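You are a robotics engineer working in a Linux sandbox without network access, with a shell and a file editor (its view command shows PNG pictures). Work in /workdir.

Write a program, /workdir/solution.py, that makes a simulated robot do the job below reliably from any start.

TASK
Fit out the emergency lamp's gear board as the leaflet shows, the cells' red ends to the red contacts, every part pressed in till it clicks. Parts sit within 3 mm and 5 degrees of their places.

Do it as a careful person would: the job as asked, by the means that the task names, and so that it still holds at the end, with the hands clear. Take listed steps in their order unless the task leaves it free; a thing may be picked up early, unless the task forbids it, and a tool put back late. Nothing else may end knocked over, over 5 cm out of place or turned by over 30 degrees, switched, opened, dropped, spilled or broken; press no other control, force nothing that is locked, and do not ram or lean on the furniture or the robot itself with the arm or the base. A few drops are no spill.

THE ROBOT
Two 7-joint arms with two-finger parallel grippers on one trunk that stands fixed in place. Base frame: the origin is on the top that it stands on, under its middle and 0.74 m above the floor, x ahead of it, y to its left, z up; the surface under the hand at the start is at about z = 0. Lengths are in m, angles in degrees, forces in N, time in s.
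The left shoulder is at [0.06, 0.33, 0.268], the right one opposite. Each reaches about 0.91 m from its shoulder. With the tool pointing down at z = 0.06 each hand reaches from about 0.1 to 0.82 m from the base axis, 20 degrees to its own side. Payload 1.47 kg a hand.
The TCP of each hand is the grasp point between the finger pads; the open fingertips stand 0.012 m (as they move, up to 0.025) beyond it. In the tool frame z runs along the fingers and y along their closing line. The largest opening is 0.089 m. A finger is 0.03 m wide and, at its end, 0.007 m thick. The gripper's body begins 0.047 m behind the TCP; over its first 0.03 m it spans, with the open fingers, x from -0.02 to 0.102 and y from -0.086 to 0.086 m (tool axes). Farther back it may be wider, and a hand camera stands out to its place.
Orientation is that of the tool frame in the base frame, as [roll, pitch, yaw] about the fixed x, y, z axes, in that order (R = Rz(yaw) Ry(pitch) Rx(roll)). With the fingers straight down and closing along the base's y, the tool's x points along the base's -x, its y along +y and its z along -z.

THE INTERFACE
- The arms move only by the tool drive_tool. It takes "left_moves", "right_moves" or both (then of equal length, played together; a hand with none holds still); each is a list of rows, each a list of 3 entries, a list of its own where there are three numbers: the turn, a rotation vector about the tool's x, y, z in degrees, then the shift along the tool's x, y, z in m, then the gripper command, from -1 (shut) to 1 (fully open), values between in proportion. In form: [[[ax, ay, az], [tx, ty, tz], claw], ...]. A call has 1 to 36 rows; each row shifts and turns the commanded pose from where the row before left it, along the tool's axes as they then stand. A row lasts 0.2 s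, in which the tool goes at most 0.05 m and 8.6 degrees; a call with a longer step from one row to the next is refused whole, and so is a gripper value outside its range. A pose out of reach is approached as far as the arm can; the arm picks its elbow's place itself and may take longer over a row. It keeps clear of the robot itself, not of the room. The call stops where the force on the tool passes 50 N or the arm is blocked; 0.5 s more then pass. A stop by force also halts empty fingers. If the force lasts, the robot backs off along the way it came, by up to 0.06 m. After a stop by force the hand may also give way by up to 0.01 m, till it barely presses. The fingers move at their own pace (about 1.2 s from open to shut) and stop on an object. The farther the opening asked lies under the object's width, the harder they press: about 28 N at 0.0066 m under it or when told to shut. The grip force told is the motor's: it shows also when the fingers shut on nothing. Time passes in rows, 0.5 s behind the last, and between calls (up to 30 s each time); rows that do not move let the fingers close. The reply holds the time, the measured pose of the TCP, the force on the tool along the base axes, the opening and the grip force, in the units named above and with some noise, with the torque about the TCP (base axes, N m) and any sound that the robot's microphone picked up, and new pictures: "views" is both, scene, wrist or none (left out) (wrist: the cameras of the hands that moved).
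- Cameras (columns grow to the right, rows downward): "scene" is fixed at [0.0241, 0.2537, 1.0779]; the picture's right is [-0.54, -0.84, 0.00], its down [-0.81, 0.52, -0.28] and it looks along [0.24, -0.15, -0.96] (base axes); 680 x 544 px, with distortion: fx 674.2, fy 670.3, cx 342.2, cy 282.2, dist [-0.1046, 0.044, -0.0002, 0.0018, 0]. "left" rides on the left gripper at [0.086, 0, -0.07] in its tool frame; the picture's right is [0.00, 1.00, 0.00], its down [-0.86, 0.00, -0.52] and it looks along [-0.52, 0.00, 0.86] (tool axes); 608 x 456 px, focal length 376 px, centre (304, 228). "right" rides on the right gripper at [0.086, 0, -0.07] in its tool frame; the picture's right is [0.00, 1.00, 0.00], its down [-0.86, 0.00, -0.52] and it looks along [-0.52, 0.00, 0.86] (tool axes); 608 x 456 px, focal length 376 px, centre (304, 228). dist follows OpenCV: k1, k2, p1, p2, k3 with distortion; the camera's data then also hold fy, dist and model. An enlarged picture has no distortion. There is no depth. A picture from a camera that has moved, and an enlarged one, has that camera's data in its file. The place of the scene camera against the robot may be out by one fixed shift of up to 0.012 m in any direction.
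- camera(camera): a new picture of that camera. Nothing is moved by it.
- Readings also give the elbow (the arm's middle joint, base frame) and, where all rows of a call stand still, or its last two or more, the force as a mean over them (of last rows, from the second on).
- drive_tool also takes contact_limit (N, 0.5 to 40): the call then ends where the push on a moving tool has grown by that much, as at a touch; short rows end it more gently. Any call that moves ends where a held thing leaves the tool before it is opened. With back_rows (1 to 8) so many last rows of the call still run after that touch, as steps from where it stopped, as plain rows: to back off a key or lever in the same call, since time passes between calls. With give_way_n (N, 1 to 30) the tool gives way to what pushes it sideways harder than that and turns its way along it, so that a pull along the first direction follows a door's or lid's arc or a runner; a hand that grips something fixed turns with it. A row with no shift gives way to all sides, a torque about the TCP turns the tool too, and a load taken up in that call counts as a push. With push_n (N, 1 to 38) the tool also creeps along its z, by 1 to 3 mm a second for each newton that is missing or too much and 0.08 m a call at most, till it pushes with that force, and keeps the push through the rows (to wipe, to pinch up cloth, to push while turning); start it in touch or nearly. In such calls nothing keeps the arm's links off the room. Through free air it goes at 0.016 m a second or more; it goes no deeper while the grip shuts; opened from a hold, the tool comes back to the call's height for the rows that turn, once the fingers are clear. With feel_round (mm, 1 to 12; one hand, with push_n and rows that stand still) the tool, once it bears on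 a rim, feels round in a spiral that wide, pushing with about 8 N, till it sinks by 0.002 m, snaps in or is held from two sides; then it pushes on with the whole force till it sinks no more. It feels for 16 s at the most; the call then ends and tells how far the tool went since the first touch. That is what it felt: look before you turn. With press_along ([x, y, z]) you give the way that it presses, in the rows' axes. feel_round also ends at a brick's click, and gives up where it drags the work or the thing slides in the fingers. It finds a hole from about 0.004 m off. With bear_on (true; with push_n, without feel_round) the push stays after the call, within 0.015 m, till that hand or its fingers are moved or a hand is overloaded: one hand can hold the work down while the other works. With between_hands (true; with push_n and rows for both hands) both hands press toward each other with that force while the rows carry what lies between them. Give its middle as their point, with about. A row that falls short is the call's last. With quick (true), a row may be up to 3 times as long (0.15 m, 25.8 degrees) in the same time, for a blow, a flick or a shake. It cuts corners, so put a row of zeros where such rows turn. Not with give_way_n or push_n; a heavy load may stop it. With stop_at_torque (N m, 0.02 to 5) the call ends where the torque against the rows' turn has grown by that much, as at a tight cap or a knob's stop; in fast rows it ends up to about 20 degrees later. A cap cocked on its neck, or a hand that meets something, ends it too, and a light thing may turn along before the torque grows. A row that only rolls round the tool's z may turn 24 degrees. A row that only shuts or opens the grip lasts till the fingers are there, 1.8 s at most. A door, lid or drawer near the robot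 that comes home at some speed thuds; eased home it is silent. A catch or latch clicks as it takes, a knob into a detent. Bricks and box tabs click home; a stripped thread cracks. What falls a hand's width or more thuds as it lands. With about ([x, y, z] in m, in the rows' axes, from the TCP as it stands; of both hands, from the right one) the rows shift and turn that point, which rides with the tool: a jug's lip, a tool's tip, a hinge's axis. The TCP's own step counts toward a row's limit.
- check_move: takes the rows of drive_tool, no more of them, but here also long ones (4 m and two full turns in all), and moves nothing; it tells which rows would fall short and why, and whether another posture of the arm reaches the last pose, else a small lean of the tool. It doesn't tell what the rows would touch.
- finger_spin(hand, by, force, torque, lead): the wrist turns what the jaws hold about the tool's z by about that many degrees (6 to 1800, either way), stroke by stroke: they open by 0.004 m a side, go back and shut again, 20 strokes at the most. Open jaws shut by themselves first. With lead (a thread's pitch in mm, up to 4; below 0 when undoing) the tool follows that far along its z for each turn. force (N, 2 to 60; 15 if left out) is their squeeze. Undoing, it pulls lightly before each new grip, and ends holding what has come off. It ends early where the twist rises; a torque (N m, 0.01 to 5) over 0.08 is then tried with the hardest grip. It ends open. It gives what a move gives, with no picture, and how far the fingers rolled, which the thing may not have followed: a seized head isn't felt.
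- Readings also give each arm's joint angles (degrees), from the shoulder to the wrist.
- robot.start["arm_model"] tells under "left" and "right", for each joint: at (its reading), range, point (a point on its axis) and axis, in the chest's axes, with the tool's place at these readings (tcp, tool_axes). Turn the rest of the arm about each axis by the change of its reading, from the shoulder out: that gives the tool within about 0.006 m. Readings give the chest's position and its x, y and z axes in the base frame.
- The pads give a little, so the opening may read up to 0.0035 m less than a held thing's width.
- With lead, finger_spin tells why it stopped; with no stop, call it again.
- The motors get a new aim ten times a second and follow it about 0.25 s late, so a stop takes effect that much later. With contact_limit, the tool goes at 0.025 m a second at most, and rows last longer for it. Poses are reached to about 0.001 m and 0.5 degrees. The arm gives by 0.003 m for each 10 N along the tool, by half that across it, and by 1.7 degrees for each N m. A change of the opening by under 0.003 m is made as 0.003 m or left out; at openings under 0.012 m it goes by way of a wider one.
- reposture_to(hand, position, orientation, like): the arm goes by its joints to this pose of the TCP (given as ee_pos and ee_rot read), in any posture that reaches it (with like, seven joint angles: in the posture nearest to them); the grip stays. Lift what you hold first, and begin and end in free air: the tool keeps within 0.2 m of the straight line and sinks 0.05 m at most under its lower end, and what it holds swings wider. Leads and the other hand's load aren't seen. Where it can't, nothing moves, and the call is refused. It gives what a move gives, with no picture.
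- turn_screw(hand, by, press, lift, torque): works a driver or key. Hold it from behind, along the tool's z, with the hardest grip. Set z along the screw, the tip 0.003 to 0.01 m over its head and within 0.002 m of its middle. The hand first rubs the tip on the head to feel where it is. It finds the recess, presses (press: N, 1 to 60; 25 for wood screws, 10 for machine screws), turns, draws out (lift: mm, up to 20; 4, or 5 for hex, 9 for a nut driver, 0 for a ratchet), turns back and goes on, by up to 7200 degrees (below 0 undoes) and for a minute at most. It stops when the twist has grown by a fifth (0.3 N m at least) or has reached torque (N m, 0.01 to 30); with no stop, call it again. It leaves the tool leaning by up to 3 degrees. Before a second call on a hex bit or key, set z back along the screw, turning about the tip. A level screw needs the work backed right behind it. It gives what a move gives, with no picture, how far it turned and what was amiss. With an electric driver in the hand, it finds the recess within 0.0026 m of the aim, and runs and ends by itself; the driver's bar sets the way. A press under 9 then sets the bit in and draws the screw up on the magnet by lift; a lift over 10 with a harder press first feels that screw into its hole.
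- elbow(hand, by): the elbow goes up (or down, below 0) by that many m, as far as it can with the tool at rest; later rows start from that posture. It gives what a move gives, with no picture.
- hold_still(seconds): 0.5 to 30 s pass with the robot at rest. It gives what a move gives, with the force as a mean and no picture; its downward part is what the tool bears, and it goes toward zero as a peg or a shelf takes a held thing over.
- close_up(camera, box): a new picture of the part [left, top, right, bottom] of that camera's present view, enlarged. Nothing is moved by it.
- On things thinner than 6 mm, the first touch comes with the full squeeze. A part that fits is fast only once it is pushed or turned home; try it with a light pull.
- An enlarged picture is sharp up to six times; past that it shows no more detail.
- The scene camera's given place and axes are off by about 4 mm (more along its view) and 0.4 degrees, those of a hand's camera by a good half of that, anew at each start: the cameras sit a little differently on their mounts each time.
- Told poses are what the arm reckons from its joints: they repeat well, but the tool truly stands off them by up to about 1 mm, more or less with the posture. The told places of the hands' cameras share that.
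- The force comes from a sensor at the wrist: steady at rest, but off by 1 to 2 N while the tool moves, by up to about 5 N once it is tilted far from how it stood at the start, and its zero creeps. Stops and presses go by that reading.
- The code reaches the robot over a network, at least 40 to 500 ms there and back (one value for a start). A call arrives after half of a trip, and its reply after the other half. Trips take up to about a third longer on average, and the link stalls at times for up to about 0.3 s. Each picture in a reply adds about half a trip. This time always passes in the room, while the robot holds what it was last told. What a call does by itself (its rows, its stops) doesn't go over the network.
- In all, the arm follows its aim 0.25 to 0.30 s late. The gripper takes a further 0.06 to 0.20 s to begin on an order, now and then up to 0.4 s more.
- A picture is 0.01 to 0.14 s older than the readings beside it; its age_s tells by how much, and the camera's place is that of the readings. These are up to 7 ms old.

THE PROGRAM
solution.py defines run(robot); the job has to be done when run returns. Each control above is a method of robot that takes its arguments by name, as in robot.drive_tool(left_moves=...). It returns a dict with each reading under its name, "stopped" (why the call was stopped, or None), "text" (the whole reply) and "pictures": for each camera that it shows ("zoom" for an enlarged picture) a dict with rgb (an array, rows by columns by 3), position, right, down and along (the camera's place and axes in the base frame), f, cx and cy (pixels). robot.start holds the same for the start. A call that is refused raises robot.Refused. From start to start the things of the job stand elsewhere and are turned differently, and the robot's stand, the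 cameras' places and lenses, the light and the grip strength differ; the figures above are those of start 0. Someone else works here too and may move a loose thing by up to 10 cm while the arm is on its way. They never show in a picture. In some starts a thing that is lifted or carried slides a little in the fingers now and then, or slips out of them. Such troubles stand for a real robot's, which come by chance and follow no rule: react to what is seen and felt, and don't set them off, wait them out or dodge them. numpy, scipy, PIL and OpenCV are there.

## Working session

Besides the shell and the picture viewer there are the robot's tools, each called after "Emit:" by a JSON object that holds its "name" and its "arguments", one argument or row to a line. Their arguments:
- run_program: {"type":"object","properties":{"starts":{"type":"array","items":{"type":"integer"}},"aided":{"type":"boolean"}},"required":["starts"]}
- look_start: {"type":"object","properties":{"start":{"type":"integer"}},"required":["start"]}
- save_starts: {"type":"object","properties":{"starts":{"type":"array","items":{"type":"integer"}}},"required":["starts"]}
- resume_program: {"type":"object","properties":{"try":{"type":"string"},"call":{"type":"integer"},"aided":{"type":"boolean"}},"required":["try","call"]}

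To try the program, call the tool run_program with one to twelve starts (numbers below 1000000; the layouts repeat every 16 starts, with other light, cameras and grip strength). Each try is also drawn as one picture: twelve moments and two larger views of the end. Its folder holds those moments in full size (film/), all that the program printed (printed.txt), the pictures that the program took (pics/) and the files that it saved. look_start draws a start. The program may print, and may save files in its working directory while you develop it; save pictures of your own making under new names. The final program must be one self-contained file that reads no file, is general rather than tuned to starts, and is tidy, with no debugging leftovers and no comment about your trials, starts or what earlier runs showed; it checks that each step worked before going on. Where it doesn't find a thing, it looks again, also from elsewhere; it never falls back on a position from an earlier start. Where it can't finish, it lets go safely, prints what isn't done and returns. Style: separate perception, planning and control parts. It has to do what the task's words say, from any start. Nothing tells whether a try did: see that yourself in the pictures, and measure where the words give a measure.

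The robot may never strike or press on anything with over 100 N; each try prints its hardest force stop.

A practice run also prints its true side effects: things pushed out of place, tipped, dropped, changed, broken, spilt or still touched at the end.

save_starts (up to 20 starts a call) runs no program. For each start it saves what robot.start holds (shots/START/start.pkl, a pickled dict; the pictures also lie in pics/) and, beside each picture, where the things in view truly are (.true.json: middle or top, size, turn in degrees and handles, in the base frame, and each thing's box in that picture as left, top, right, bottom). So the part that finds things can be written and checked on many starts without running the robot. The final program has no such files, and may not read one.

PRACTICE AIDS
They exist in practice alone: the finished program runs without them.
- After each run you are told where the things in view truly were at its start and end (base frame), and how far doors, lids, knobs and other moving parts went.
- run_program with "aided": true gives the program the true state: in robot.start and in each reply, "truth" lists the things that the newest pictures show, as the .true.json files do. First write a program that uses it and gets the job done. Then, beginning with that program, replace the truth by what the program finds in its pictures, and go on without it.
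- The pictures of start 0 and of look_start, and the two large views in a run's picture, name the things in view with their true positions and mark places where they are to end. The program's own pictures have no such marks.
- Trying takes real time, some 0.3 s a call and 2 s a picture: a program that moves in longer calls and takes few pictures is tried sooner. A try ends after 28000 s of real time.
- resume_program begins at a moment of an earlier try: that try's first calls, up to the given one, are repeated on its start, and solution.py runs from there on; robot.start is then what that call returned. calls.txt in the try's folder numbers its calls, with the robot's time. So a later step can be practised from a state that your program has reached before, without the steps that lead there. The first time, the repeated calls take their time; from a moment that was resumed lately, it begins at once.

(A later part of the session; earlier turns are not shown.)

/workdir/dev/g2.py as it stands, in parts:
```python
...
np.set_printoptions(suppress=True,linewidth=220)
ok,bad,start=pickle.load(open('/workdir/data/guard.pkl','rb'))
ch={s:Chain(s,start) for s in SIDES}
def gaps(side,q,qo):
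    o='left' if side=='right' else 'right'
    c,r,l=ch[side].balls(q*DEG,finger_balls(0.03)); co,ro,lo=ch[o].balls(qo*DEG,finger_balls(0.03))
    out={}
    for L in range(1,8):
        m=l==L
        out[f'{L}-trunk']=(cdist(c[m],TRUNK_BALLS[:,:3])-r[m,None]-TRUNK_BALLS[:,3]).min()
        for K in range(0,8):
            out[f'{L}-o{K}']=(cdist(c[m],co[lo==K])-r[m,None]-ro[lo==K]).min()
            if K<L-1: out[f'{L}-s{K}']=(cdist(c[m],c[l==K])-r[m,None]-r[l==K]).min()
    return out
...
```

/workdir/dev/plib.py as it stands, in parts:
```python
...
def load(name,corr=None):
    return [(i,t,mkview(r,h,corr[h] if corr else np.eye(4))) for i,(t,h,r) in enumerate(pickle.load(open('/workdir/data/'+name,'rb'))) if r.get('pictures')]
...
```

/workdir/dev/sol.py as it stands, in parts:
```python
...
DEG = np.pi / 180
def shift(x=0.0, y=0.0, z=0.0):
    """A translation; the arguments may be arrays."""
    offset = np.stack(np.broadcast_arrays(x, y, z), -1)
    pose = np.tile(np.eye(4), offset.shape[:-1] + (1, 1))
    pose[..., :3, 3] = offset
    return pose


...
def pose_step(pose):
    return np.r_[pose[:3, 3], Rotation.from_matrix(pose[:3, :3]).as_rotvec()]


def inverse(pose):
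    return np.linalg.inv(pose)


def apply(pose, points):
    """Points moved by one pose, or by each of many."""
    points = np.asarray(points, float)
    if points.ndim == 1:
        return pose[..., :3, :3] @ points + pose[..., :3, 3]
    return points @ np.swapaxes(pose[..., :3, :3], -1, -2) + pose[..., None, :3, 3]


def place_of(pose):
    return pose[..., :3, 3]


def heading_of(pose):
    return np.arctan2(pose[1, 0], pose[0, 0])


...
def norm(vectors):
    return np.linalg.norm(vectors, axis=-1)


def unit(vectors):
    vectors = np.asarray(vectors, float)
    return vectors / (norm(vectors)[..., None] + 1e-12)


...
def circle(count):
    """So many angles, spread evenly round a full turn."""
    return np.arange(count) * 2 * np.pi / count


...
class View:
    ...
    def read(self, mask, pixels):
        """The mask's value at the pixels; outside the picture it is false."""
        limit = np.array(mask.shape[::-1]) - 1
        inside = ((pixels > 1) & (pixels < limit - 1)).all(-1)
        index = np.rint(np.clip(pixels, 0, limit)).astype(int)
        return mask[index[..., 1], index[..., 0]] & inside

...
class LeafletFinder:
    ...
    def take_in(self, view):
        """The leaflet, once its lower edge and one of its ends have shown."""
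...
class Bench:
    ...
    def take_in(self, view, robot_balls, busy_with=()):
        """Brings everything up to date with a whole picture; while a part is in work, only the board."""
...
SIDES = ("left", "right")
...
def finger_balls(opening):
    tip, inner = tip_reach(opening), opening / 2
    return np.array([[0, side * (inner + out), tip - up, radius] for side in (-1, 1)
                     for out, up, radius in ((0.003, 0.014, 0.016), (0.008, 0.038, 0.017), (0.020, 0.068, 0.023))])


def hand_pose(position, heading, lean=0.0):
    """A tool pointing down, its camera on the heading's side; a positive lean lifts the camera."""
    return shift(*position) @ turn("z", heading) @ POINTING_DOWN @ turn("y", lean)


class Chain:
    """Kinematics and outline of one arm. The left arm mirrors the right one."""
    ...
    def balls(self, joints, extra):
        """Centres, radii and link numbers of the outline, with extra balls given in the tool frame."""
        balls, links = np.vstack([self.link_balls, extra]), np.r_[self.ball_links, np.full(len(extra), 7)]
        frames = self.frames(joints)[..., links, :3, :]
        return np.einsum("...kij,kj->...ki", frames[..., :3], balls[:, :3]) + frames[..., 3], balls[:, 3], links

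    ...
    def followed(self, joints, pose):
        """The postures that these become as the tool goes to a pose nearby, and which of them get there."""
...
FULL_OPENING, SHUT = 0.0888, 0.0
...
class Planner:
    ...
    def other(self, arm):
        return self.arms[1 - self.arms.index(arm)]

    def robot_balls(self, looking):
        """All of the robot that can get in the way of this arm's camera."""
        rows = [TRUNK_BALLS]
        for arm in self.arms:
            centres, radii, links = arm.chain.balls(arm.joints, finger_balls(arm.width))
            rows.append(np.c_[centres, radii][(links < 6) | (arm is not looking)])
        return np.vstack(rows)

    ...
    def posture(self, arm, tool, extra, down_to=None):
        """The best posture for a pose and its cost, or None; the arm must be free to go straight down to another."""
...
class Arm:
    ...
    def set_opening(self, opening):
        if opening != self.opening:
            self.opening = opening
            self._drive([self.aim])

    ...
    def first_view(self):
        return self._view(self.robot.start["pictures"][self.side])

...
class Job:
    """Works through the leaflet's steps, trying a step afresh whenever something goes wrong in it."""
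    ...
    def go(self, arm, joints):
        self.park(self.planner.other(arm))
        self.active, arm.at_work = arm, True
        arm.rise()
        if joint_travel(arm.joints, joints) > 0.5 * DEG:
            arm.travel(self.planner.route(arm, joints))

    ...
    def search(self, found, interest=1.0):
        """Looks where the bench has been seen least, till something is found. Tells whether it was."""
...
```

```bash
cd /workdir; cp dev/sol.py dev/vprobe.py; cat > solution.py <<'E'
import sys,pickle
sys.path.insert(0,'/workdir/dev')
import vprobe as sol
from vprobe import *
def run(robot):
    job=Job(robot); P=job.planner; out=[]
    for arm in job.arms: job.bench.take_in(arm.first_view(),P.robot_balls(arm))
    L,R=job.arms; job.bench.walls[:]=0.65,0.6
    plans=[(R,L.chain.shoulder,(0.21,0.19)),(L,L.chain.shoulder,(0.22,0.21)),(L,np.zeros(3),(0.2,0.08))]
    for arm,foot,(x,y) in plans:
        for lean in (0,-30,30):
            for heading in circle(8):
                tool=hand_pose((x,y,0.11),heading,lean*DEG)
                p=P.posture(arm,tool,finger_balls(0.032))
                if not p: continue
                try:
                    job.go(arm,p[0]); arm.set_opening(0.032)
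                except Setback as e:
                    print('setback',e); continue
                for z in (0.03,0.10):
                  for side in (0,0.06,-0.06):
                    a=shift(x,y,z)@shift(*-place_of(arm.aim))@arm.aim
                    d=unit((foot-place_of(a))*[1,1,0]); goal=foot*[1,1,0]+[0,0,z]+side*np.array([-d[1],d[0],0])
                    b=shift(*(goal-place_of(a)))@a
                    rows=[[(s[3:]/DEG).tolist(),s[:3].tolist(),2*0.032/FULL_OPENING-1] for s in (pose_step(inverse(arm.aim)@a),pose_step(inverse(a)@b))]
                    r=robot.check_move(**{arm.side+'_moves':rows})
                    out.append((arm.side,arm.joints,P.other(arm).joints,a,b,r['text']))
                print(arm.side,lean,round(heading/DEG),r['text'][:300])
                pickle.dump(out,open('probe.pkl','wb'))
E
```

```text
(no output)
```

Emit:
{"name": "run_program", "arguments": {
  "starts": [12],
  "aided": true
}}

```text
start 12: the program ran to its end; ended at 274 s after 413 calls; force stops 0; side effects: none; picture: runs/024_start12/film.png
truly, at the start (base frame, m): gear board middle [0.204, -0.056, 0.022], turned 64.0 degrees; charger module middle [0.373, -0.394, 0.019], turned -83.0 degrees; plug-in relay middle [0.36, -0.28, 0.019], turned -83.0 degrees; plug-in relay middle [0.307, -0.427, 0.019], turned -85.0 degrees; mains fuse middle [0.293, -0.294, 0.016], turned -81.0 degrees; battery fuse middle [0.234, -0.373, 0.016], turned -87.0 degrees; medium terminal block middle [0.299, -0.361, 0.015], turned -88.0 degrees; wide terminal block middle [0.224, -0.302, 0.015], turned -78.0 degrees; battery cell middle [0.41, -0.001, 0.009], turned -177.0 degrees; battery cell middle [0.388, -0.105, 0.009], turned -175.0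 degrees; battery cell middle [0.359, 0.027, 0.009], turned -23.0 degrees; cell clamp bar middle [0.357, 0.364, 0.005], turned -9.0 degrees; test button cap middle [0.118, 0.259, 0.007], turned 3.0 degrees; component tray middle [0.299, -0.357, 0.006], turned -83.0 degrees; leaflet middle [0.579, -0.128, 0.133], turned -92.0 degrees; cell rack middle [0.323, 0.149, 0.005], turned -92.0 degrees
truly, at the end (base frame, m): gear board middle [0.204, -0.056, 0.022], turned 64.0 degrees; charger module middle [0.373, -0.394, 0.019], turned -83.0 degrees; plug-in relay middle [0.36, -0.28, 0.019], turned -83.0 degrees; plug-in relay middle [0.307, -0.427, 0.019], turned -85.0 degrees; mains fuse middle [0.293, -0.294, 0.016], turned -81.0 degrees; battery fuse middle [0.234, -0.373, 0.016], turned -87.0 degrees; narrow terminal block middle [0.239, -0.437, 0.015], turned -80.0 degrees; medium terminal block middle [0.299, -0.361, 0.015], turned -88.0 degrees; wide terminal block middle [0.224, -0.302, 0.015], turned -78.0 degrees; battery cell middle [0.41, -0.001, 0.009], turned -177.0 degrees; battery cell middle [0.388, -0.105, 0.009], turned -175.0 degrees; battery cell middle [0.359, 0.027, 0.009], turned -23.0 degrees; cell clamp bar middle [0.357, 0.364, 0.005], turned -9.0 degrees; test button cap middle [0.118, 0.259, 0.007], turned 3.0 degrees; cell rack middle [0.323, 0.149, 0.005], turned -92.0 degrees; leaflet middle [0.579, -0.128, 0.133], turned -92.0 degrees
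 m and 0.0 degrees; no clear posture reaches the last pose from here; it does with the tool turned by [0.0, 15.0, 0.0] degrees about the base axes)
left 0 315 left hand would fall short: row 2 (row 2: the arm would meet the robot's body; short by 0.07 m and 0.0 degrees; no clear posture reaches the last pose from here; it does with the tool turned by [-11.0, -11.0, 0.0] degrees about the base axes)
left -30 0 left hand would fall short: row 2 (row 2: the arm would meet the robot's body; short by 0.049 m and 0.0 degrees; no clear posture reaches the last pose from here)
left -30 45 left hand would fall short: row 2 (row 2: the arm would meet the robot's body; short by 0.045 m and 0.0 degrees; no clear posture reaches the last pose from here)
left -30 180 left hand would fall short: row 2 (row 2: the arm would meet the robot's body; short by 0.08 m and 0.0 degrees; no clear posture reaches the last pose from here)
left -30 225 left hand would fall short: row 2 (row 2: the arm would meet the robot's body; short by 0.134 m and 0.0 degrees; no clear posture reaches the last pose from here)
left -30 270 left hand would fall short: row 2 (row 2: the arm would meet the robot's body; short by 0.078 m and 0.0 degrees; no clear posture reaches the last pose from here)
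left -30 315 left hand would fall short: row 2 (row 2: the arm would meet the robot's body; short by 0.067 m and 0.0 degrees; no clear posture reaches the last pose from here)
left 30 0 left hand would fall short: row 2 (row 2: the arm would meet the robot's body; short by 0.092 m and 0.0 degrees; no clear posture reaches the last pose from here)
left 30 45 left hand would fall short: row 2 (row 2: the arm would meet the robot's body; short by 0.112 m and 0.0 degrees; no clear posture reaches the last pose from here)
left 30 90 left hand would fall short: row 2 (row 2: the arm would meet the robot's body; short by 0.075 m and 0.0 degrees; no clear posture reaches the last pose from here)
left 30 135 left hand would fall short: row 2 (row 2: the arm would meet the robot's body; short by 0.066 m and 0.0 degrees; no clear posture reaches the last pose from here)
left 30 180 left hand would fall short: row 2 (row 2: the arm would meet the robot's body; short by 0.049 m and 0.0 degrees; no clear posture reaches the last pose from here)
left 30 225 left hand would fall short: row 2 (row 2: the arm would meet the robot's body; short by 0.045 m and 0.0 degrees; no clear posture reaches the last pose from here)
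```

```bash
cd /workdir/dev; cat > g3.py <<'E'
import pickle,glob,re,numpy as np
from sol import *
np.set_printoptions(suppress=True,linewidth=220)
ok,bad,start=pickle.load(open('/workdir/data/guard.pkl','rb'))
out=pickle.load(open(glob.glob('/workdir/runs/024*/**/probe.pkl',recursive=True)[0],'rb'))
ch={s:Chain(s,start) for s in SIDES}
src=open('g2.py').read(); exec(src[src.index('def gaps'):src.index('G=[')])
rows=[]
for side,q,qo,a,b,text in out:
    m=re.search(r'row (\d): ([^;]*); short by ([\d.]+)',text)
    if not m: print('??',text[:100]); continue
    if m.group(1)=='1': 
        if not rows or rows[-1] is not None: print('row1',side,text[:150])
        continue
    d=unit(place_of(b)-place_of(a)); e=shift(*(-d*float(m.group(3))))@b
    j=q[None]
    for T in [shift(*(place_of(ch[side].tool(q))+(place_of(a)-place_of(ch[side].tool(q)))*s-place_of(a)))@a for s in np.linspace(0,1,6)]+[shift(*((place_of(e)-place_of(a))*s))@a for s in np.linspace(0,1,12)]: j,_=ch[side].followed(j,T)
    g=gaps(side,j[0]/DEG,qo/DEG); best=sorted([(v,k) for k,v in g.items() if k not in('2-s0',)])[:3]
    rows.append((side,j[0],qo,e,m.group(2)))
    lean=np.arcsin(-a[2,0]); 
    print(side[0],f'{lean/DEG:4.0f} {heading_of(a)/DEG:5.0f}',(place_of(e)*1000).round().astype(int),(j[0]/DEG).round().astype(int),m.group(2)[:28],[(k,int(v*1000)) for v,k in best])
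pickle.dump(rows,open('/workdir/data/edge.pkl','wb'))
E
python g3.py > /tmp/g3.txt; wc -l /tmp/g3.txt; awk 'NR%3==1' /tmp/g3.txt | cut -c1-170
```

```text
306 /tmp/g3.txt
r   -0    -0 [165 232  30] [ 77  34   2 104  -2  42  81] the arm would meet the other [('6-o2', 3), ('6-o1', 27), ('7-o0', 47)]
r   -0    -0 [164 233 100] [ 77  28   3 102  -2  51  81] the arm would meet the other [('6-o2', 1), ('7-o2', 15), ('6-o1', 25)]
r   -0    45 [167 231  30] [ 79  34   0 104   0  42  34] the arm would meet the other [('6-o2', 5), ('6-o1', 29), ('7-o0', 40)]
r   -0    45 [168 229 100] [ 79  27   0 102   0  51  34] the arm would meet the other [('6-o2', 7), ('7-o2', 13), ('6-o1', 31)]
r   -0    90 [166 231  30] [ 78  34   1 104  -1  42 -10] the arm would meet the other [('6-o2', 4), ('6-o1', 28), ('7-o0', 39)]
r   -0    90 [177 221 100] [ 77  26   1 104  -1  50 -11] the arm would meet the other [('6-o2', 18), ('7-o2', 22), ('6-o1', 43)]
r   -0   135 [189 209  30] [ 79  32  -2 108   2  40 -60] the arm would meet the robot [('7-o0', 24), ('6-o2', 33), ('6-o1', 60)]
r   -0   135 [186 213 100] [ 79  25  -2 106   1  49 -59] the arm would meet the other [('7-o0', 17), ('6-o2', 29), ('7-o2', 35)]
r    0   180 [165 232  30] [ 75  35   5 104  -4  42 -98] the arm would meet the other [('6-o2', 3), ('6-o1', 27), ('7-o0', 33)]
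r    0   180 [164 233 100] [ 74  28   6 102  -4  51 -98] the arm would meet the other [('6-o2', 1), ('7-o2', 15), ('6-o1', 25)]
r   -0  -135 [168 229  30] [  73   34    7  104   -6   42 -142] the arm would meet the robot [('6-o2', 7), ('6-o1', 31), ('7-o0', 42)]
r   -0  -135 [166 231 100] [  72   28    8  102   -5   51 -142] the arm would meet the other [('6-o2', 4), ('7-o2', 11), ('6-o1', 28)]
r    0   -90 [167 231  30] [ 83  34  -4 104   3  42 167] the arm would meet the other [('6-o2', 5), ('6-o1', 29), ('7-o0', 48)]
r    0   -90 [165 232 100] [ 83  27  -4 102   2  51 168] the arm would meet the other [('6-o2', 3), ('7-o2', 9), ('6-o1', 27)]
r   -0   -45 [167 231  30] [ 81  34  -2 104   2  42 123] the arm would meet the other [('6-o2', 5), ('6-o1', 29), ('6-o0', 54)]
r   -0   -45 [164 233 100] [ 81  28  -2 102   1  51 124] the arm would meet the other [('6-o2', 1), ('7-o2', 13), ('6-o1', 25)]
r   30     0 [138 257  30] [41 54 42 89 -5 56 76] the arm would meet the robot [('7-o0', 12), ('4-s2', 66), ('7-s5', 75)]
r   30     0 [143 253 100] [38 47 46 88 -3 63 77] the arm would meet the robot [('7-o0', 33), ('7-o2', 54), ('6-o2', 63)]
r   30    45 [167 231  30] [63 58 19 64 -1 86 32] the arm would meet the robot [('7-o0', 44), ('4-s2', 66), ('7-s5', 75)]
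r   30    45 [158 239 100] [64 55 20 58  0 94 34] the arm would meet the robot [('7-o0', 32), ('7-o2', 49), ('7-o1', 51)]
r   30    90 [180 218  30] [ 84  59  -7  59   0  91 -12] the arm would meet the robot [('6-o2', 23), ('6-o1', 25), ('6-o0', 28)]
r   30    90 [182 216 100] [ 84  54  -8  57   0  99 -12] the arm would meet the other [('6-o1', 24), ('6-o2', 28), ('7-o2', 30)]
r   30  -135 [164 233  30] [ 120   36  -38  125   -6    3 -127] the arm would meet the robot [('6-o2', 19), ('4-trunk', 34), ('7-o0', 38)]
r   30  -135 [173 225 100] [ 127   25  -46  128  -10   12 -129] the arm would meet the other [('6-o2', 9), ('7-o2', 16), ('7-o1', 48)]
r   30   -90 [137 258  30] [ 76  32  11 123  38  -5 136] the arm would meet the robot [('7-o0', 11), ('6-o2', 42), ('4-s2', 66)]
r   30   -90 [143 252 100] [ 76  20   7 127  20   4 153] the arm would meet the robot [('7-o2', 18), ('6-o2', 22), ('7-o0', 33)]
r   30   -45 [129 265  30] [ 37  45  43 113  -4  19 116] the arm would meet the robot [('7-o0', 12), ('6-o2', 63), ('4-s2', 66)]
r   30   -45 [137 259 100] [ 29  37  51 114  -2  26 118] the arm would meet the robot [('7-o0', 36), ('7-o2', 37), ('6-o2', 45)]
r  -30    45 [164 233  30] [123  37 -39 125   6   3  44] the arm would meet the robot [('6-o2', 19), ('4-trunk', 21), ('7-o0', 38)]
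r  -30    45 [183 215 100] [131  26 -51 130   1  10  42] the arm would meet the other [('6-o2', 23), ('7-o2', 27), ('4-trunk', 59)]
r  -30    90 [140 256  30] [ 71  32  11 126   3  -6 -14] the arm would meet the robot [('7-o0', 13), ('6-o2', 44), ('4-s2', 66)]
r  -30    90 [143 252 100] [ 62  21  18 127  -7   3  -5] the arm would meet the robot [('7-o2', 18), ('6-o2', 22), ('7-o0', 23)]
r  -30   135 [147 249  30] [ 31  45  46 116  -7  19 -64] the arm would meet the robot [('7-o0', 14), ('4-s2', 66), ('7-o2', 70)]
r  -30   135 [156 240 100] [ 23  37  55 117  -4  27 -63] the arm would meet the other [('7-o2', 14), ('7-o1', 24), ('7-o0', 25)]
r  -30   180 [138 257  30] [  42   54   42   89   -5   56 -105] the arm would meet the robot [('7-o0', 12), ('7-o2', 64), ('4-s2', 66)]
r  -30   180 [164 233 100] [  35   45   45   92   -2   63 -106] the arm would meet the other [('7-o2', 15), ('7-o1', 38), ('7-o0', 48)]
r  -30  -135 [167 231  30] [  62   59   21   64   -2   86 -148] the arm would meet the robot [('7-o0', 44), ('4-s2', 66), ('7-s5', 75)]
r  -30  -135 [158 239 100] [  63   55   22   58   -1   94 -145] the arm would meet the robot [('7-o2', 25), ('7-o0', 32), ('7-o1', 51)]
r  -30   -90 [195 204  30] [ 88  57 -16  65   6  89 164] the arm would meet the other [('6-o2', 31), ('6-o1', 37), ('6-o0', 45)]
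r  -30   -90 [180 218 100] [ 88  55 -16  56   6  99 165] the arm would meet the other [('6-o1', 22), ('6-o2', 26), ('7-o2', 28)]
l   -0    -0 [200 225  30] [ 33 -40  10 188  12  33  31] joint 4 at its end (1 is at  [('6-s1', 7), ('5-s1', 8), ('4-s2', 17)]
l   -0    -0 [170 247 100] [ 33 -86   8 187   8  79  32] joint 2, 4 at its end (1 is  [('6-s1', 9), ('5-s1', 13), ('4-s2', 19)]
l   -0  -180 [203 223  30] [  34  -38    8  187    9   31 -148] joint 4 at its end (1 is at  [('6-s1', 10), ('5-s1', 13), ('4-s2', 20)]
l   -0  -180 [172 246 100] [  34  -85    6  187    6   78 -147] joint 2, 4 at its end (1 is  [('6-s1', 9), ('5-s1', 14), ('7-s0', 19)]
l   30    45 [174 244  30] [ 22 -27 -21 181  18  46  35] the arm would meet the robot [('5-s1', 25), ('6-s1', 33), ('4-s2', 38)]
l   30    45 [164 252 100] [ 12 -54 -18 180   8  73  45] the arm would meet the robot [('7-s0', 31), ('4-s2', 42), ('5-s1', 44)]
l   30  -135 [179 241  30] [ 52 -36  33 186 -10  42 -50] the arm would meet the robot [('4-s2', 5), ('5-s2', 12), ('6-s1', 14)]
l   30  -135 [168 249 100] [ 64 -66  27 184  -2  75 -62] the arm would meet the robot [('4-s2', 17), ('5-s2', 24), ('6-s1', 24)]
l   30   -90 [147 265  30] [ 32 -30  42 180   9  53 -33] the arm would meet the robot [('7-s0', 13), ('4-s2', 14), ('5-s2', 16)]
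l   30   -90 [152 261 100] [ 35 -50  35 175   9  75 -41] the arm would meet the robot [('7-s0', 33), ('4-s2', 34), ('5-s2', 38)]
l   30   -45 [136 273  30] [ 40 -23   2 177  -2  55  -3] the arm would meet the robot [('7-s0', 10), ('4-s2', 47), ('5-s2', 61)]
l   30   -45 [144 267 100] [ 40 -38   2 172  -1  77  -4] the arm would meet the robot [('7-s0', 34), ('4-s2', 59), ('5-s2', 77)]
l  -30    45 [180 240  30] [ 51 -36  34 186  -9  42 129] the arm would meet the robot [('4-s2', 4), ('5-s2', 11), ('6-s1', 14)]
l  -30    45 [168 249 100] [ 64 -67  27 184  -1  75 118] the arm would meet the robot [('4-s2', 16), ('5-s2', 23), ('6-s1', 24)]
l  -30    90 [147 265  30] [ 27 -33  51 179  17  54 142] the arm would meet the robot [('5-s2', 4), ('4-s2', 6), ('7-s0', 13)]
l  -30    90 [152 261 100] [ 30 -53  42 174  14  77 134] the arm would meet the robot [('7-s0', 28), ('4-s2', 28), ('5-s2', 29)]
l  -30   135 [164 252  30] [-10 -24  59 170  22  57 158] the arm would meet the robot [('5-s2', 21), ('4-s2', 24), ('7-s0', 25)]
l  -30   135 [156 258 100] [  0 -45  46 168  22  80 152] the arm would meet the robot [('7-s0', 14), ('7-s1', 22), ('7-s2', 27)]
l  -30  -180 [148 264  30] [  51  -26  -40  177  -10   54 -154] the arm would meet the robot [('7-s0', 15), ('4-s2', 48), ('6-s1', 62)]
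l  -30  -180 [152 261 100] [  47  -45  -34  172  -10   76 -148] the arm would meet the robot [('7-s0', 19), ('7-s1', 36), ('7-s2', 57)]
l  -30  -135 [174 244  30] [  24  -28  -24  181   16   46 -144] the arm would meet the robot [('5-s1', 27), ('6-s1', 33), ('4-s2', 38)]
l  -30  -135 [164 252 100] [  14  -54  -20  180    7   73 -133] the arm would meet the robot [('7-s0', 31), ('4-s2', 42), ('6-s1', 45)]
l   -0    -0 [70 28 30] [ 69  -6  21 163   5  22  84] the arm would meet the robot [('7-trunk', -19), ('6-trunk', 30), ('4-s2', 66)]
l   -0    -0 [ 54  22 100] [ 71 -20  22 159  11  40  83] the arm would meet the robot [('7-trunk', -11), ('6-trunk', 32), ('4-s2', 66)]
l   -0    45 [70 28 30] [ 71  -6  18 163   5  22 130] the arm would meet the robot [('7-trunk', -4), ('6-trunk', 30), ('4-s2', 66)]
l   -0    45 [ 50  20 100] [ 73 -20  20 159  10  40 129] the arm would meet the robot [('7-trunk', -8), ('6-trunk', 28), ('4-s2', 66)]
l   -0    90 [86 35 30] [ 39  -9  51 164  19  23 162] the arm would meet the robot [('7-trunk', -22), ('6-trunk', 47), ('5-s2', 50)]
l   -0    90 [ 61  25 100] [ 46 -27  47 159  28  44 158] the arm would meet the robot [('7-trunk', -12), ('6-trunk', 39), ('4-s2', 66)]
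l   -0   135 [84 33 30] [ 135  -10  -54  163  -20   24 -126] the arm would meet the robot [('7-trunk', -29), ('6-trunk', 45), ('4-s2', 66)]
l   -0   135 [ 60  24 100] [ 126  -24  -38  159  -22   42 -119] the arm would meet the robot [('7-trunk', -14), ('6-trunk', 38), ('4-s2', 66)]
l    0   180 [89 36 30] [ 70  -7  15 164   5  22 -99] the arm would meet the robot [('7-trunk', -11), ('6-trunk', 50), ('4-s2', 65)]
l    0   180 [ 81  32 100] [  71  -22   16  161    9   40 -101] the arm would meet the robot [('7-trunk', -9), ('6-trunk', 60), ('4-s2', 66)]
l    0  -135 [101  40  30] [ 70  -7  13 165   4  22 -56] the arm would meet the robot [('7-trunk', -2), ('6-trunk', 63), ('4-s2', 65)]
l    0  -135 [ 50  20 100] [ 74 -19  19 159  10  40 -50] the arm would meet the robot [('7-trunk', -8), ('6-trunk', 28), ('4-s2', 66)]
l    0   -90 [86 35 30] [ 71  -7  15 164   5  22  -8] the arm would meet the robot [('7-trunk', -22), ('6-trunk', 47), ('4-s2', 66)]
l    0   -90 [ 62  25 100] [ 73 -20  18 160  10  40  -8] the arm would meet the robot [('7-trunk', -12), ('6-trunk', 40), ('4-s2', 66)]
l   -0   -45 [84 33 30] [ 71  -6  16 164   5  22  37] the arm would meet the robot [('7-trunk', -29), ('6-trunk', 45), ('4-s2', 66)]
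l   -0   -45 [ 60  24 100] [ 73 -20  19 160  10  40  38] the arm would meet the robot [('7-trunk', -14), ('6-trunk', 38), ('4-s2', 66)]
l   30    -0 [71 29 30] [166 -17 -97 157  21  34  52] the arm would meet the robot [('7-trunk', -1), ('4-s2', 66), ('7-s5', 75)]
l   30    -0 [ 58  23 100] [128 -21 -57 156  16  46  63] the arm would meet the robot [('7-trunk', -10), ('4-s2', 66), ('7-s5', 75)]
l   30    45 [72 29 30] [120  -8 -38 166  85  19  45] the arm would meet the robot [('7-trunk', 0), ('5-s1', 35), ('4-s2', 64)]
l   30    45 [ 60  24 100] [ 99 -30 -20 173  41  22  88] the arm would meet the robot [('7-trunk', -6), ('5-s1', 35), ('4-s2', 56)]
l   30   180 [154  62  30] [ 15 -23  78 168 -24  19 -66] the arm would meet the robot [('7-trunk', 1), ('4-s2', 16), ('5-s2', 17)]
l   30   180 [110  44 100] [ 47 -31  56 163  -7  40 -77] the arm would meet the robot [('6-trunk', -9), ('7-trunk', -2), ('4-s2', 47)]
l   30  -135 [150  60  30] [-15 -21 104 151  -2  44 -47] the arm would meet the robot [('7-trunk', -12), ('6-trunk', 36), ('4-s2', 66)]
l   30  -135 [ 90  36 100] [ 12 -26  85 143   7  62 -49] the arm would meet the robot [('7-trunk', 0), ('6-trunk', 6), ('5-trunk', 56)]
l   30   -90 [98 39 30] [ 37  18  47 138 -17  62   9] the arm would meet the robot [('7-trunk', -27), ('6-trunk', 56), ('4-s2', 66)]
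l   30   -90 [ 77  31 100] [ 36   6  52 134  -6  72   2] the arm would meet the robot [('7-trunk', -3), ('6-trunk', 57), ('6-o2', 62)]
l   30   -45 [80 32 30] [ 31  15  44 142   6  54  27] the arm would meet the robot [('7-trunk', -19), ('4-s2', 66), ('7-s5', 75)]
l   30   -45 [ 62  25 100] [ 31   1  47 139  17  67  23] the arm would meet the robot [('7-trunk', -13), ('4-s2', 66), ('7-s5', 76)]
l  -30     0 [119  48  30] [ 17 -22  83 165 -20  24 117] the arm would meet the robot [('6-trunk', -11), ('7-trunk', -4), ('4-s2', 25)]
l  -30     0 [110  44 100] [ 46 -31  57 163  -6  40 103] the arm would meet the robot [('6-trunk', -9), ('7-trunk', 18), ('4-s2', 46)]
l  -30    45 [119  48  30] [-15 -21 109 148   0  47 137] the arm would meet the robot [('7-trunk', -3), ('6-trunk', 10), ('5-trunk', 60)]
l  -30    45 [ 90  36 100] [ 12 -25  84 143   5  62 132] the arm would meet the robot [('7-trunk', 1), ('6-trunk', 6), ('5-trunk', 57)]
l  -30    90 [100  40  30] [-25 -37 110 136  32  68 147] the arm would meet the robot [('7-trunk', -25), ('4-trunk', 10), ('5-trunk', 21)]
l  -30    90 [ 77  31 100] [-11 -37  94 133  29  80 149] the arm would meet the robot [('7-trunk', -3), ('4-trunk', 24), ('5-trunk', 27)]
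l  -30   135 [80 32 30] [  -4   51   77  140  -36   64 -118] the arm would meet the robot [('7-trunk', -19), ('4-s2', 66), ('7-s5', 75)]
l  -30   135 [ 62  25 100] [  -9   45   91  139  -25   70 -120] the arm would meet the robot [('7-trunk', -13), ('4-s2', 66), ('7-s5', 75)]
l  -30   180 [71 29 30] [ 164  -20  -97  157   15   33 -124] the arm would meet the robot [('7-trunk', -1), ('4-s2', 66), ('7-s5', 75)]
l  -30   180 [ 58  23 100] [ 131  -23  -60  156   13   45 -115] the arm would meet the robot [('7-trunk', -10), ('4-s2', 66), ('7-s5', 75)]
l  -30  -135 [72 29 30] [ 127   -9  -45  166   84   17 -135] the arm would meet the robot [('7-trunk', 0), ('5-s1', 34), ('4-s2', 64)]
l  -30  -135 [ 60  24 100] [101 -30 -22 173  39  22 -90] the arm would meet the robot [('7-trunk', -6), ('5-s1', 37), ('4-s2', 56)]
```

```bash
cd /workdir/dev; cat > g4.py <<'E'
import pickle,numpy as np
from sol import *
np.set_printoptions(suppress=True,linewidth=220)
rows=pickle.load(open('/workdir/data/edge.pkl','rb'))
ok,bad,start=pickle.load(open('/workdir/data/guard.pkl','rb')); ch={s:Chain(s,start) for s in SIDES}
ds=np.arange(0,0.26,0.01)
for side in SIDES:
  for z in (0.03,0.1):
    R=[r for r in rows if r[0]==side and place_of(r[3])[1]>0.15 and abs(r[3][2,3]-z)<0.01]
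    D=np.array([norm(apply(r[3],np.c_[0*ds,0*ds,-ds])[:,:2]-[0.06,0.33]) for r in R])*1000
    print(side,z,len(R),D.min(0).round().astype(int))
    slack=(D-D.min(0))
    print('   slack',np.sort(slack.min(1)).round().astype(int))
for b in bad:
    T=ch[b[2]].tool(b[3]*DEG); foot=[0.06,0.33*np.sign(T[1,3])]
    if b[1] in(100,105,201,244,63,71,112): print(b[0],b[1],(norm(apply(T,np.c_[0*ds,0*ds,-ds])[:,:2]-foot)*1000).round().astype(int))
E
python g4.py
```

```text
left 0.03 33 [ 95 100 105 110 115 120 124 129 133 138 142 147 149 149 151 152 153 155 156 158 160 162 164 167 169 172]
   slack [ 0  0  0  0  1  1  2  2  2  2  3  3  3  4  5  5  5  7  8  8  8 10 13 13 13 13 13 18 18 24 35 35 36]
left 0.1 33 [105 110 115 120 123 127 130 131 133 134 135 136 137 137 138 138 138 138 138 138 138 139 139 139 139 139]
   slack [ 0  0  0  0  0  0  0  0  0  1  1  1  2  2  2  3  3  3  5  5  5  6  7  7  8  8  8  8 13 13 13 15 24]
right 0.03 60 [ 91  96 101 105 110 115 119 124 125 125 125 125 125 125 125 125 124 123 122 121 120 120 120 120 120 121]
   slack [ 0  0  0  0  1  3  6  6  7  8 10 10 10 10 11 11 12 12 13 13 14 14 14 15 17 19 19 20 21 21 21 21 21 21 23 23 23 24 24 24 24 24 25 25 25 25 25 25 25 26 27 27 27 27 27 27 30 51 52 52]
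right 0.1 60 [105 110 113 116 119 122 126 125 123 122 120 119 118 117 117 116 116 116 116 117 117 118 119 120 120 121]
   slack [ 0  0  0  0  1  1  1  1  1  2  2  2  5  6  6  6  7  7  7  9  9  9  9  9 10 11 12 12 12 14 16 16 16 16 18 19 21 21 22 27 27 27 27 27 29 30 30 33 34 36 36 39 40 45 46 46 46 47 47 47]
023_start3 100 [126 127 128 130 131 133 135 137 139 142 144 147 150 153 156 159 162 165 168 172 175 179 183 186 190 194]
023_start3 105 [125 126 127 128 130 131 133 135 137 139 142 144 147 150 153 156 159 162 165 168 172 175 179 182 186 190]
023_start3 112 [125 126 127 128 130 131 133 135 137 139 142 144 147 150 153 156 159 162 165 168 172 175 179 182 186 190]
023_start4 201 [140 140 140 140 140 140 141 141 142 142 143 144 145 146 147 148 149 150 151 153 154 155 157 158 160 162]
023_start4 244 [ 67  72  77  82  87  92  97 102 107 112 117 122 127 132 137 142 147 152 157 162 167 172 177 182 187 192]
023_start7 63 [146 145 145 145 145 146 146 147 148 149 150 151 153 154 156 158 160 163 165 167 170 173 175 178 181 184]
023_start7 71 [146 146 146 146 146 147 147 147 148 148 149 149 150 150 151 152 153 153 154 155 156 157 158 159 160 161]
023_start7 112 [140 140 140 140 141 141 142 142 143 143 144 145 145 146 147 148 149 150 151 152 153 154 156 157 158 159]
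```

```bash
cd /workdir/dev; cat > g5.py <<'E'
import pickle,numpy as np
from sol import *
np.set_printoptions(suppress=True,linewidth=220)
rows=pickle.load(open('/workdir/data/edge.pkl','rb'))
ok,bad,start=pickle.load(open('/workdir/data/guard.pkl','rb')); ch={s:Chain(s,start) for s in SIDES}
out=[]
for r in rows:
    T=r[3]
    if T[1,3]<0.15 or 'joint' in r[4]: continue
    z=np.linspace(0,0.25,26); axis=apply(inverse(T),np.c_[0*z+0.06,0*z+0.33,z])
    k=norm(axis-[0.02,0,-0.06]).argmin()
    c,rad,l=ch[r[0]].balls(r[1],finger_balls(FULL_OPENING)); m=l==7
    d=norm(c[m,:2]-[0.06,0.33])-rad[m]; i=d.argmin()
    d6=(norm(c[l==6,:2]-[0.06,0.33])-rad[l==6]).min()
    out.append((d.min()*1000,r[0][0],T[2,3],(axis[k]*1000).round(),(apply(inverse(T),c[m][i])*1000).round(),round(d6*1000),r[4][19:29]))
for o in sorted(out,key=lambda o:o[0])[::2]: print(round(o[0]),*o[1:2],round(o[2],2),*o[3:])
E
python g5.py
```

```text
46 l 0.1 [  35. -125.  -49.] [  0. -64. -56.] 65 the robot'
47 l 0.1 [ -3. 134. -44.] [  0.  64. -56.] 54 the robot'
47 r 0.1 [  -6. -134.  -43.] [ -0. -64. -56.] 106 the robot'
48 l 0.1 [ 13. 135. -54.] [  0.  64. -56.] 43 the robot'
51 r 0.1 [ 25. 133. -60.] [  0.  64. -56.] 92 the robot'
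53 r 0.1 [-41. 116. -93.] [  1.  64. -55.] 72 d
54 r 0.1 [ -24. -134.  -32.] [ -0. -64. -56.] 116 the robot'
54 r 0.1 [ -24. -137.  -60.] [ -0. -64. -56.] 95 the other 
55 r 0.03 [-36. 126. -25.] [  0.  64. -56.] 119 the robot'
56 r 0.1 [-68. -92.  -7.] [ -0. -47.  -2.] 123 the robot'
56 l 0.1 [ 46. 129. -43.] [ -0.  64. -56.] 83 the robot'
57 l 0.03 [-19. 140. -35.] [ -0.  64. -56.] 75 the robot'
57 r 0.1 [ 55. 122. -38.] [  0.  64. -56.] 122 d
58 r 0.03 [-65.  98.  -8.] [ 0. 47. -2.] 124 the robot'
58 r 0.03 [  26. -142.  -54.] [ -0. -64. -56.] 118 the robot'
59 r 0.03 [  -5. -146.  -60.] [ -0. -64. -56.] 102 the other 
60 r 0.03 [  11. -147.  -63.] [ -0. -64. -56.] 115 the robot'
60 r 0.03 [130.  23.   5.] [ 86.  -0. -75.] 156 the robot'
60 r 0.03 [  -9. -146.  -41.] [ -0. -64. -56.] 119 the robot'
60 r 0.03 [  78. -100.  -25.] [ -0. -47.  -2.] 127 the robot'
60 l 0.1 [ -56. -111.  -14.] [ -0. -47.  -2.] 92 the robot'
61 r 0.03 [  5. 148. -60.] [  0.  64. -56.] 104 the robot'
61 r 0.03 [133.  -4.   7.] [ 86.  -0. -75.] 158 the robot'
61 l 0.03 [-77.  87.  -2.] [ 0. 47. -2.] 97 the robot'
61 l 0.03 [  12. -148.  -63.] [ -0. -64. -56.] 71 the robot'
61 r 0.1 [-68. 100.  -7.] [ 0. 47. -2.] 128 the robot'
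62 l 0.1 [133. -17.   7.] [ 86.   0. -75.] 134 the robot'
62 r 0.03 [ -22. -147.  -60.] [ -0. -64. -56.] 105 the robot'
63 r 0.03 [114.  79. -60.] [ 86.  -0. -75.] 95 the other 
63 r 0.03 [ 83.  95. -21.] [ 0. 47. -2.] 130 the robot'
63 l 0.1 [ 89.  86. -18.] [-0. 47. -2.] 110 the robot'
63 r 0.03 [  11. -150.  -60.] [ -0. -64. -56.] 106 the other 
64 l 0.1 [126. -41.   4.] [ 86.  -0. -75.] 129 the robot'
64 l 0.03 [  74. -109.  -27.] [ -0. -47.  -2.] 94 the robot'
65 r 0.03 [ 34. 146. -49.] [  0.  64. -56.] 127 the robot'
65 r 0.1 [172.  -6. -60.] [ 86.  -0. -75.] 128 the other 
65 r 0.03 [118.  57.  -1.] [ 86.  -0. -75.] 150 the robot'
65 l 0.1 [123.  49.   2.] [ 86.   0. -75.] 140 the robot'
66 r 0.03 [ 94. -80. -15.] [ -0. -47.  -2.] 133 the robot'
67 r 0.1 [172. -15. -60.] [ 86.  -0. -75.] 129 the other 
67 l 0.1 [-80.  92.  -0.] [ 0. 47. -2.] 101 the robot'
67 l 0.03 [106. -72.  -8.] [ 86.  -0. -75.] 112 the robot'
67 r 0.03 [-88. -73.   4.] [ -0. -47.  -2.] 133 the robot'
68 l 0.03 [ -38. -141.  -25.] [  0. -64. -56.] 87 the robot'
68 r 0.03 [ 51. 139. -40.] [  0.  64. -56.] 132 the robot'
69 r 0.03 [176.   3. -60.] [ 86.  -0. -75.] 132 the robot'
69 r 0.1 [ -9. 156. -60.] [  0.  64. -56.] 112 the other 
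69 l 0.1 [130.  79. -60.] [ 86.  -0. -75.] 35 the robot'
70 r 0.03 [176. -14. -60.] [ 86.  -0. -75.] 133 the robot'
70 l 0.03 [ -53. -130.  -15.] [ -0. -64. -56.] 94 the robot'
70 r 0.1 [ 97. -83. -13.] [ -0. -47.  -2.] 138 the robot'
71 l 0.1 [142.   4.  13.] [ 86.   0. -75.] 144 the robot'
72 r 0.1 [ -4. 159. -44.] [ -0.  64. -56.] 127 the other 
72 l 0.03 [ -26. -153.  -31.] [  0. -64. -56.] 85 the robot'
72 l 0.03 [141. -18.  12.] [ 86.  -0. -75.] 143 the robot'
73 r 0.1 [116. -70.  -2.] [ 86.   0. -75.] 152 the other 
74 l 0.1 [-95.  69.   9.] [-0. 47. -2.] 110 the robot'
74 r 0.1 [   7. -161.  -60.] [ -0. -64. -56.] 118 the other 
76 l 0.03 [139. -39.  11.] [ 86.  -0. -75.] 142 the robot'
77 r 0.03 [-106.  -66.  -60.] [  -0.  -12. -115.] 81 the other 
77 r 0.03 [  77. -120.  -91.] [ -0. -64. -56.] 76 the robot'
79 r 0.03 [-100.  -30.   11.] [  0. -47.  -2.] 134 the robot'
79 r 0.03 [105.  98. -60.] [ 86.  -0. -75.] 100 the other 
80 r 0.03 [-102.  -47.   13.] [ -0. -47.  -2.] 141 the robot'
80 l 0.03 [-102.   44.   13.] [ 0. 47. -2.] 120 the robot'
80 r 0.03 [-102.   35.   13.] [ 0. 47. -2.] 138 the robot'
81 r 0.03 [114. -98. -60.] [ 86.  -0. -75.] 106 the other 
83 r 0.1 [-124.   28.  -60.] [   0.   12. -115.] 83 the other 
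83 r 0.1 [-98. 105. -60.] [  0.  64. -56.] 100 the other 
84 r 0.03 [  99. -106.  -60.] [ -0. -64. -56.] 101 the other 
85 r 0.03 [-99. 107. -60.] [  0.  64. -56.] 102 the other 
86 r 0.1 [  17. -172.  -60.] [  0. -64. -56.] 141 the other 
86 r 0.03 [ -67.  134. -108.] [  0.  64. -56.] 90 the other 
87 r 0.1 [ -79.  122. -115.] [   0.   12. -115.] 78 the other 
87 r 0.03 [ -98. -114.  -60.] [ -0. -64. -56.] 106 the other 
88 r 0.1 [  89. -122.  -98.] [  -0.  -12. -115.] 79 the other 
89 r 0.1 [-100. -115.  -60.] [ -0. -64. -56.] 108 the other 
90 l 0.1 [-111.   42.   18.] [ 0. 47. -2.] 128 the robot'
91 r 0.1 [-111.   33.   18.] [ 0. 47. -2.] 148 the robot'
94 l 0.1 [-110.   15.   17.] [ 0. 47. -2.] 121 the robot'
96 r 0.1 [ 121. -112.  -60.] [ 86.  -0. -75.] 120 the other 
97 r 0.03 [-115.  100.  -60.] [  0.  64. -56.] 108 the other 
98 r 0.03 [ -83.  131. -117.] [   0.   12. -115.] 87 the other 
98 r 0.1 [ 109. -117.  -60.] [ -0. -64. -56.] 116 the other 
100 r 0.1 [-142.    5.  -60.] [   0.   12. -115.] 98 the other 
106 r 0.1 [117. 115.  -1.] [ 0. 47. -2.] 174 the other 
110 r 0.1 [-152.  -10.  -60.] [   0.  -12. -115.] 108 the other 
```

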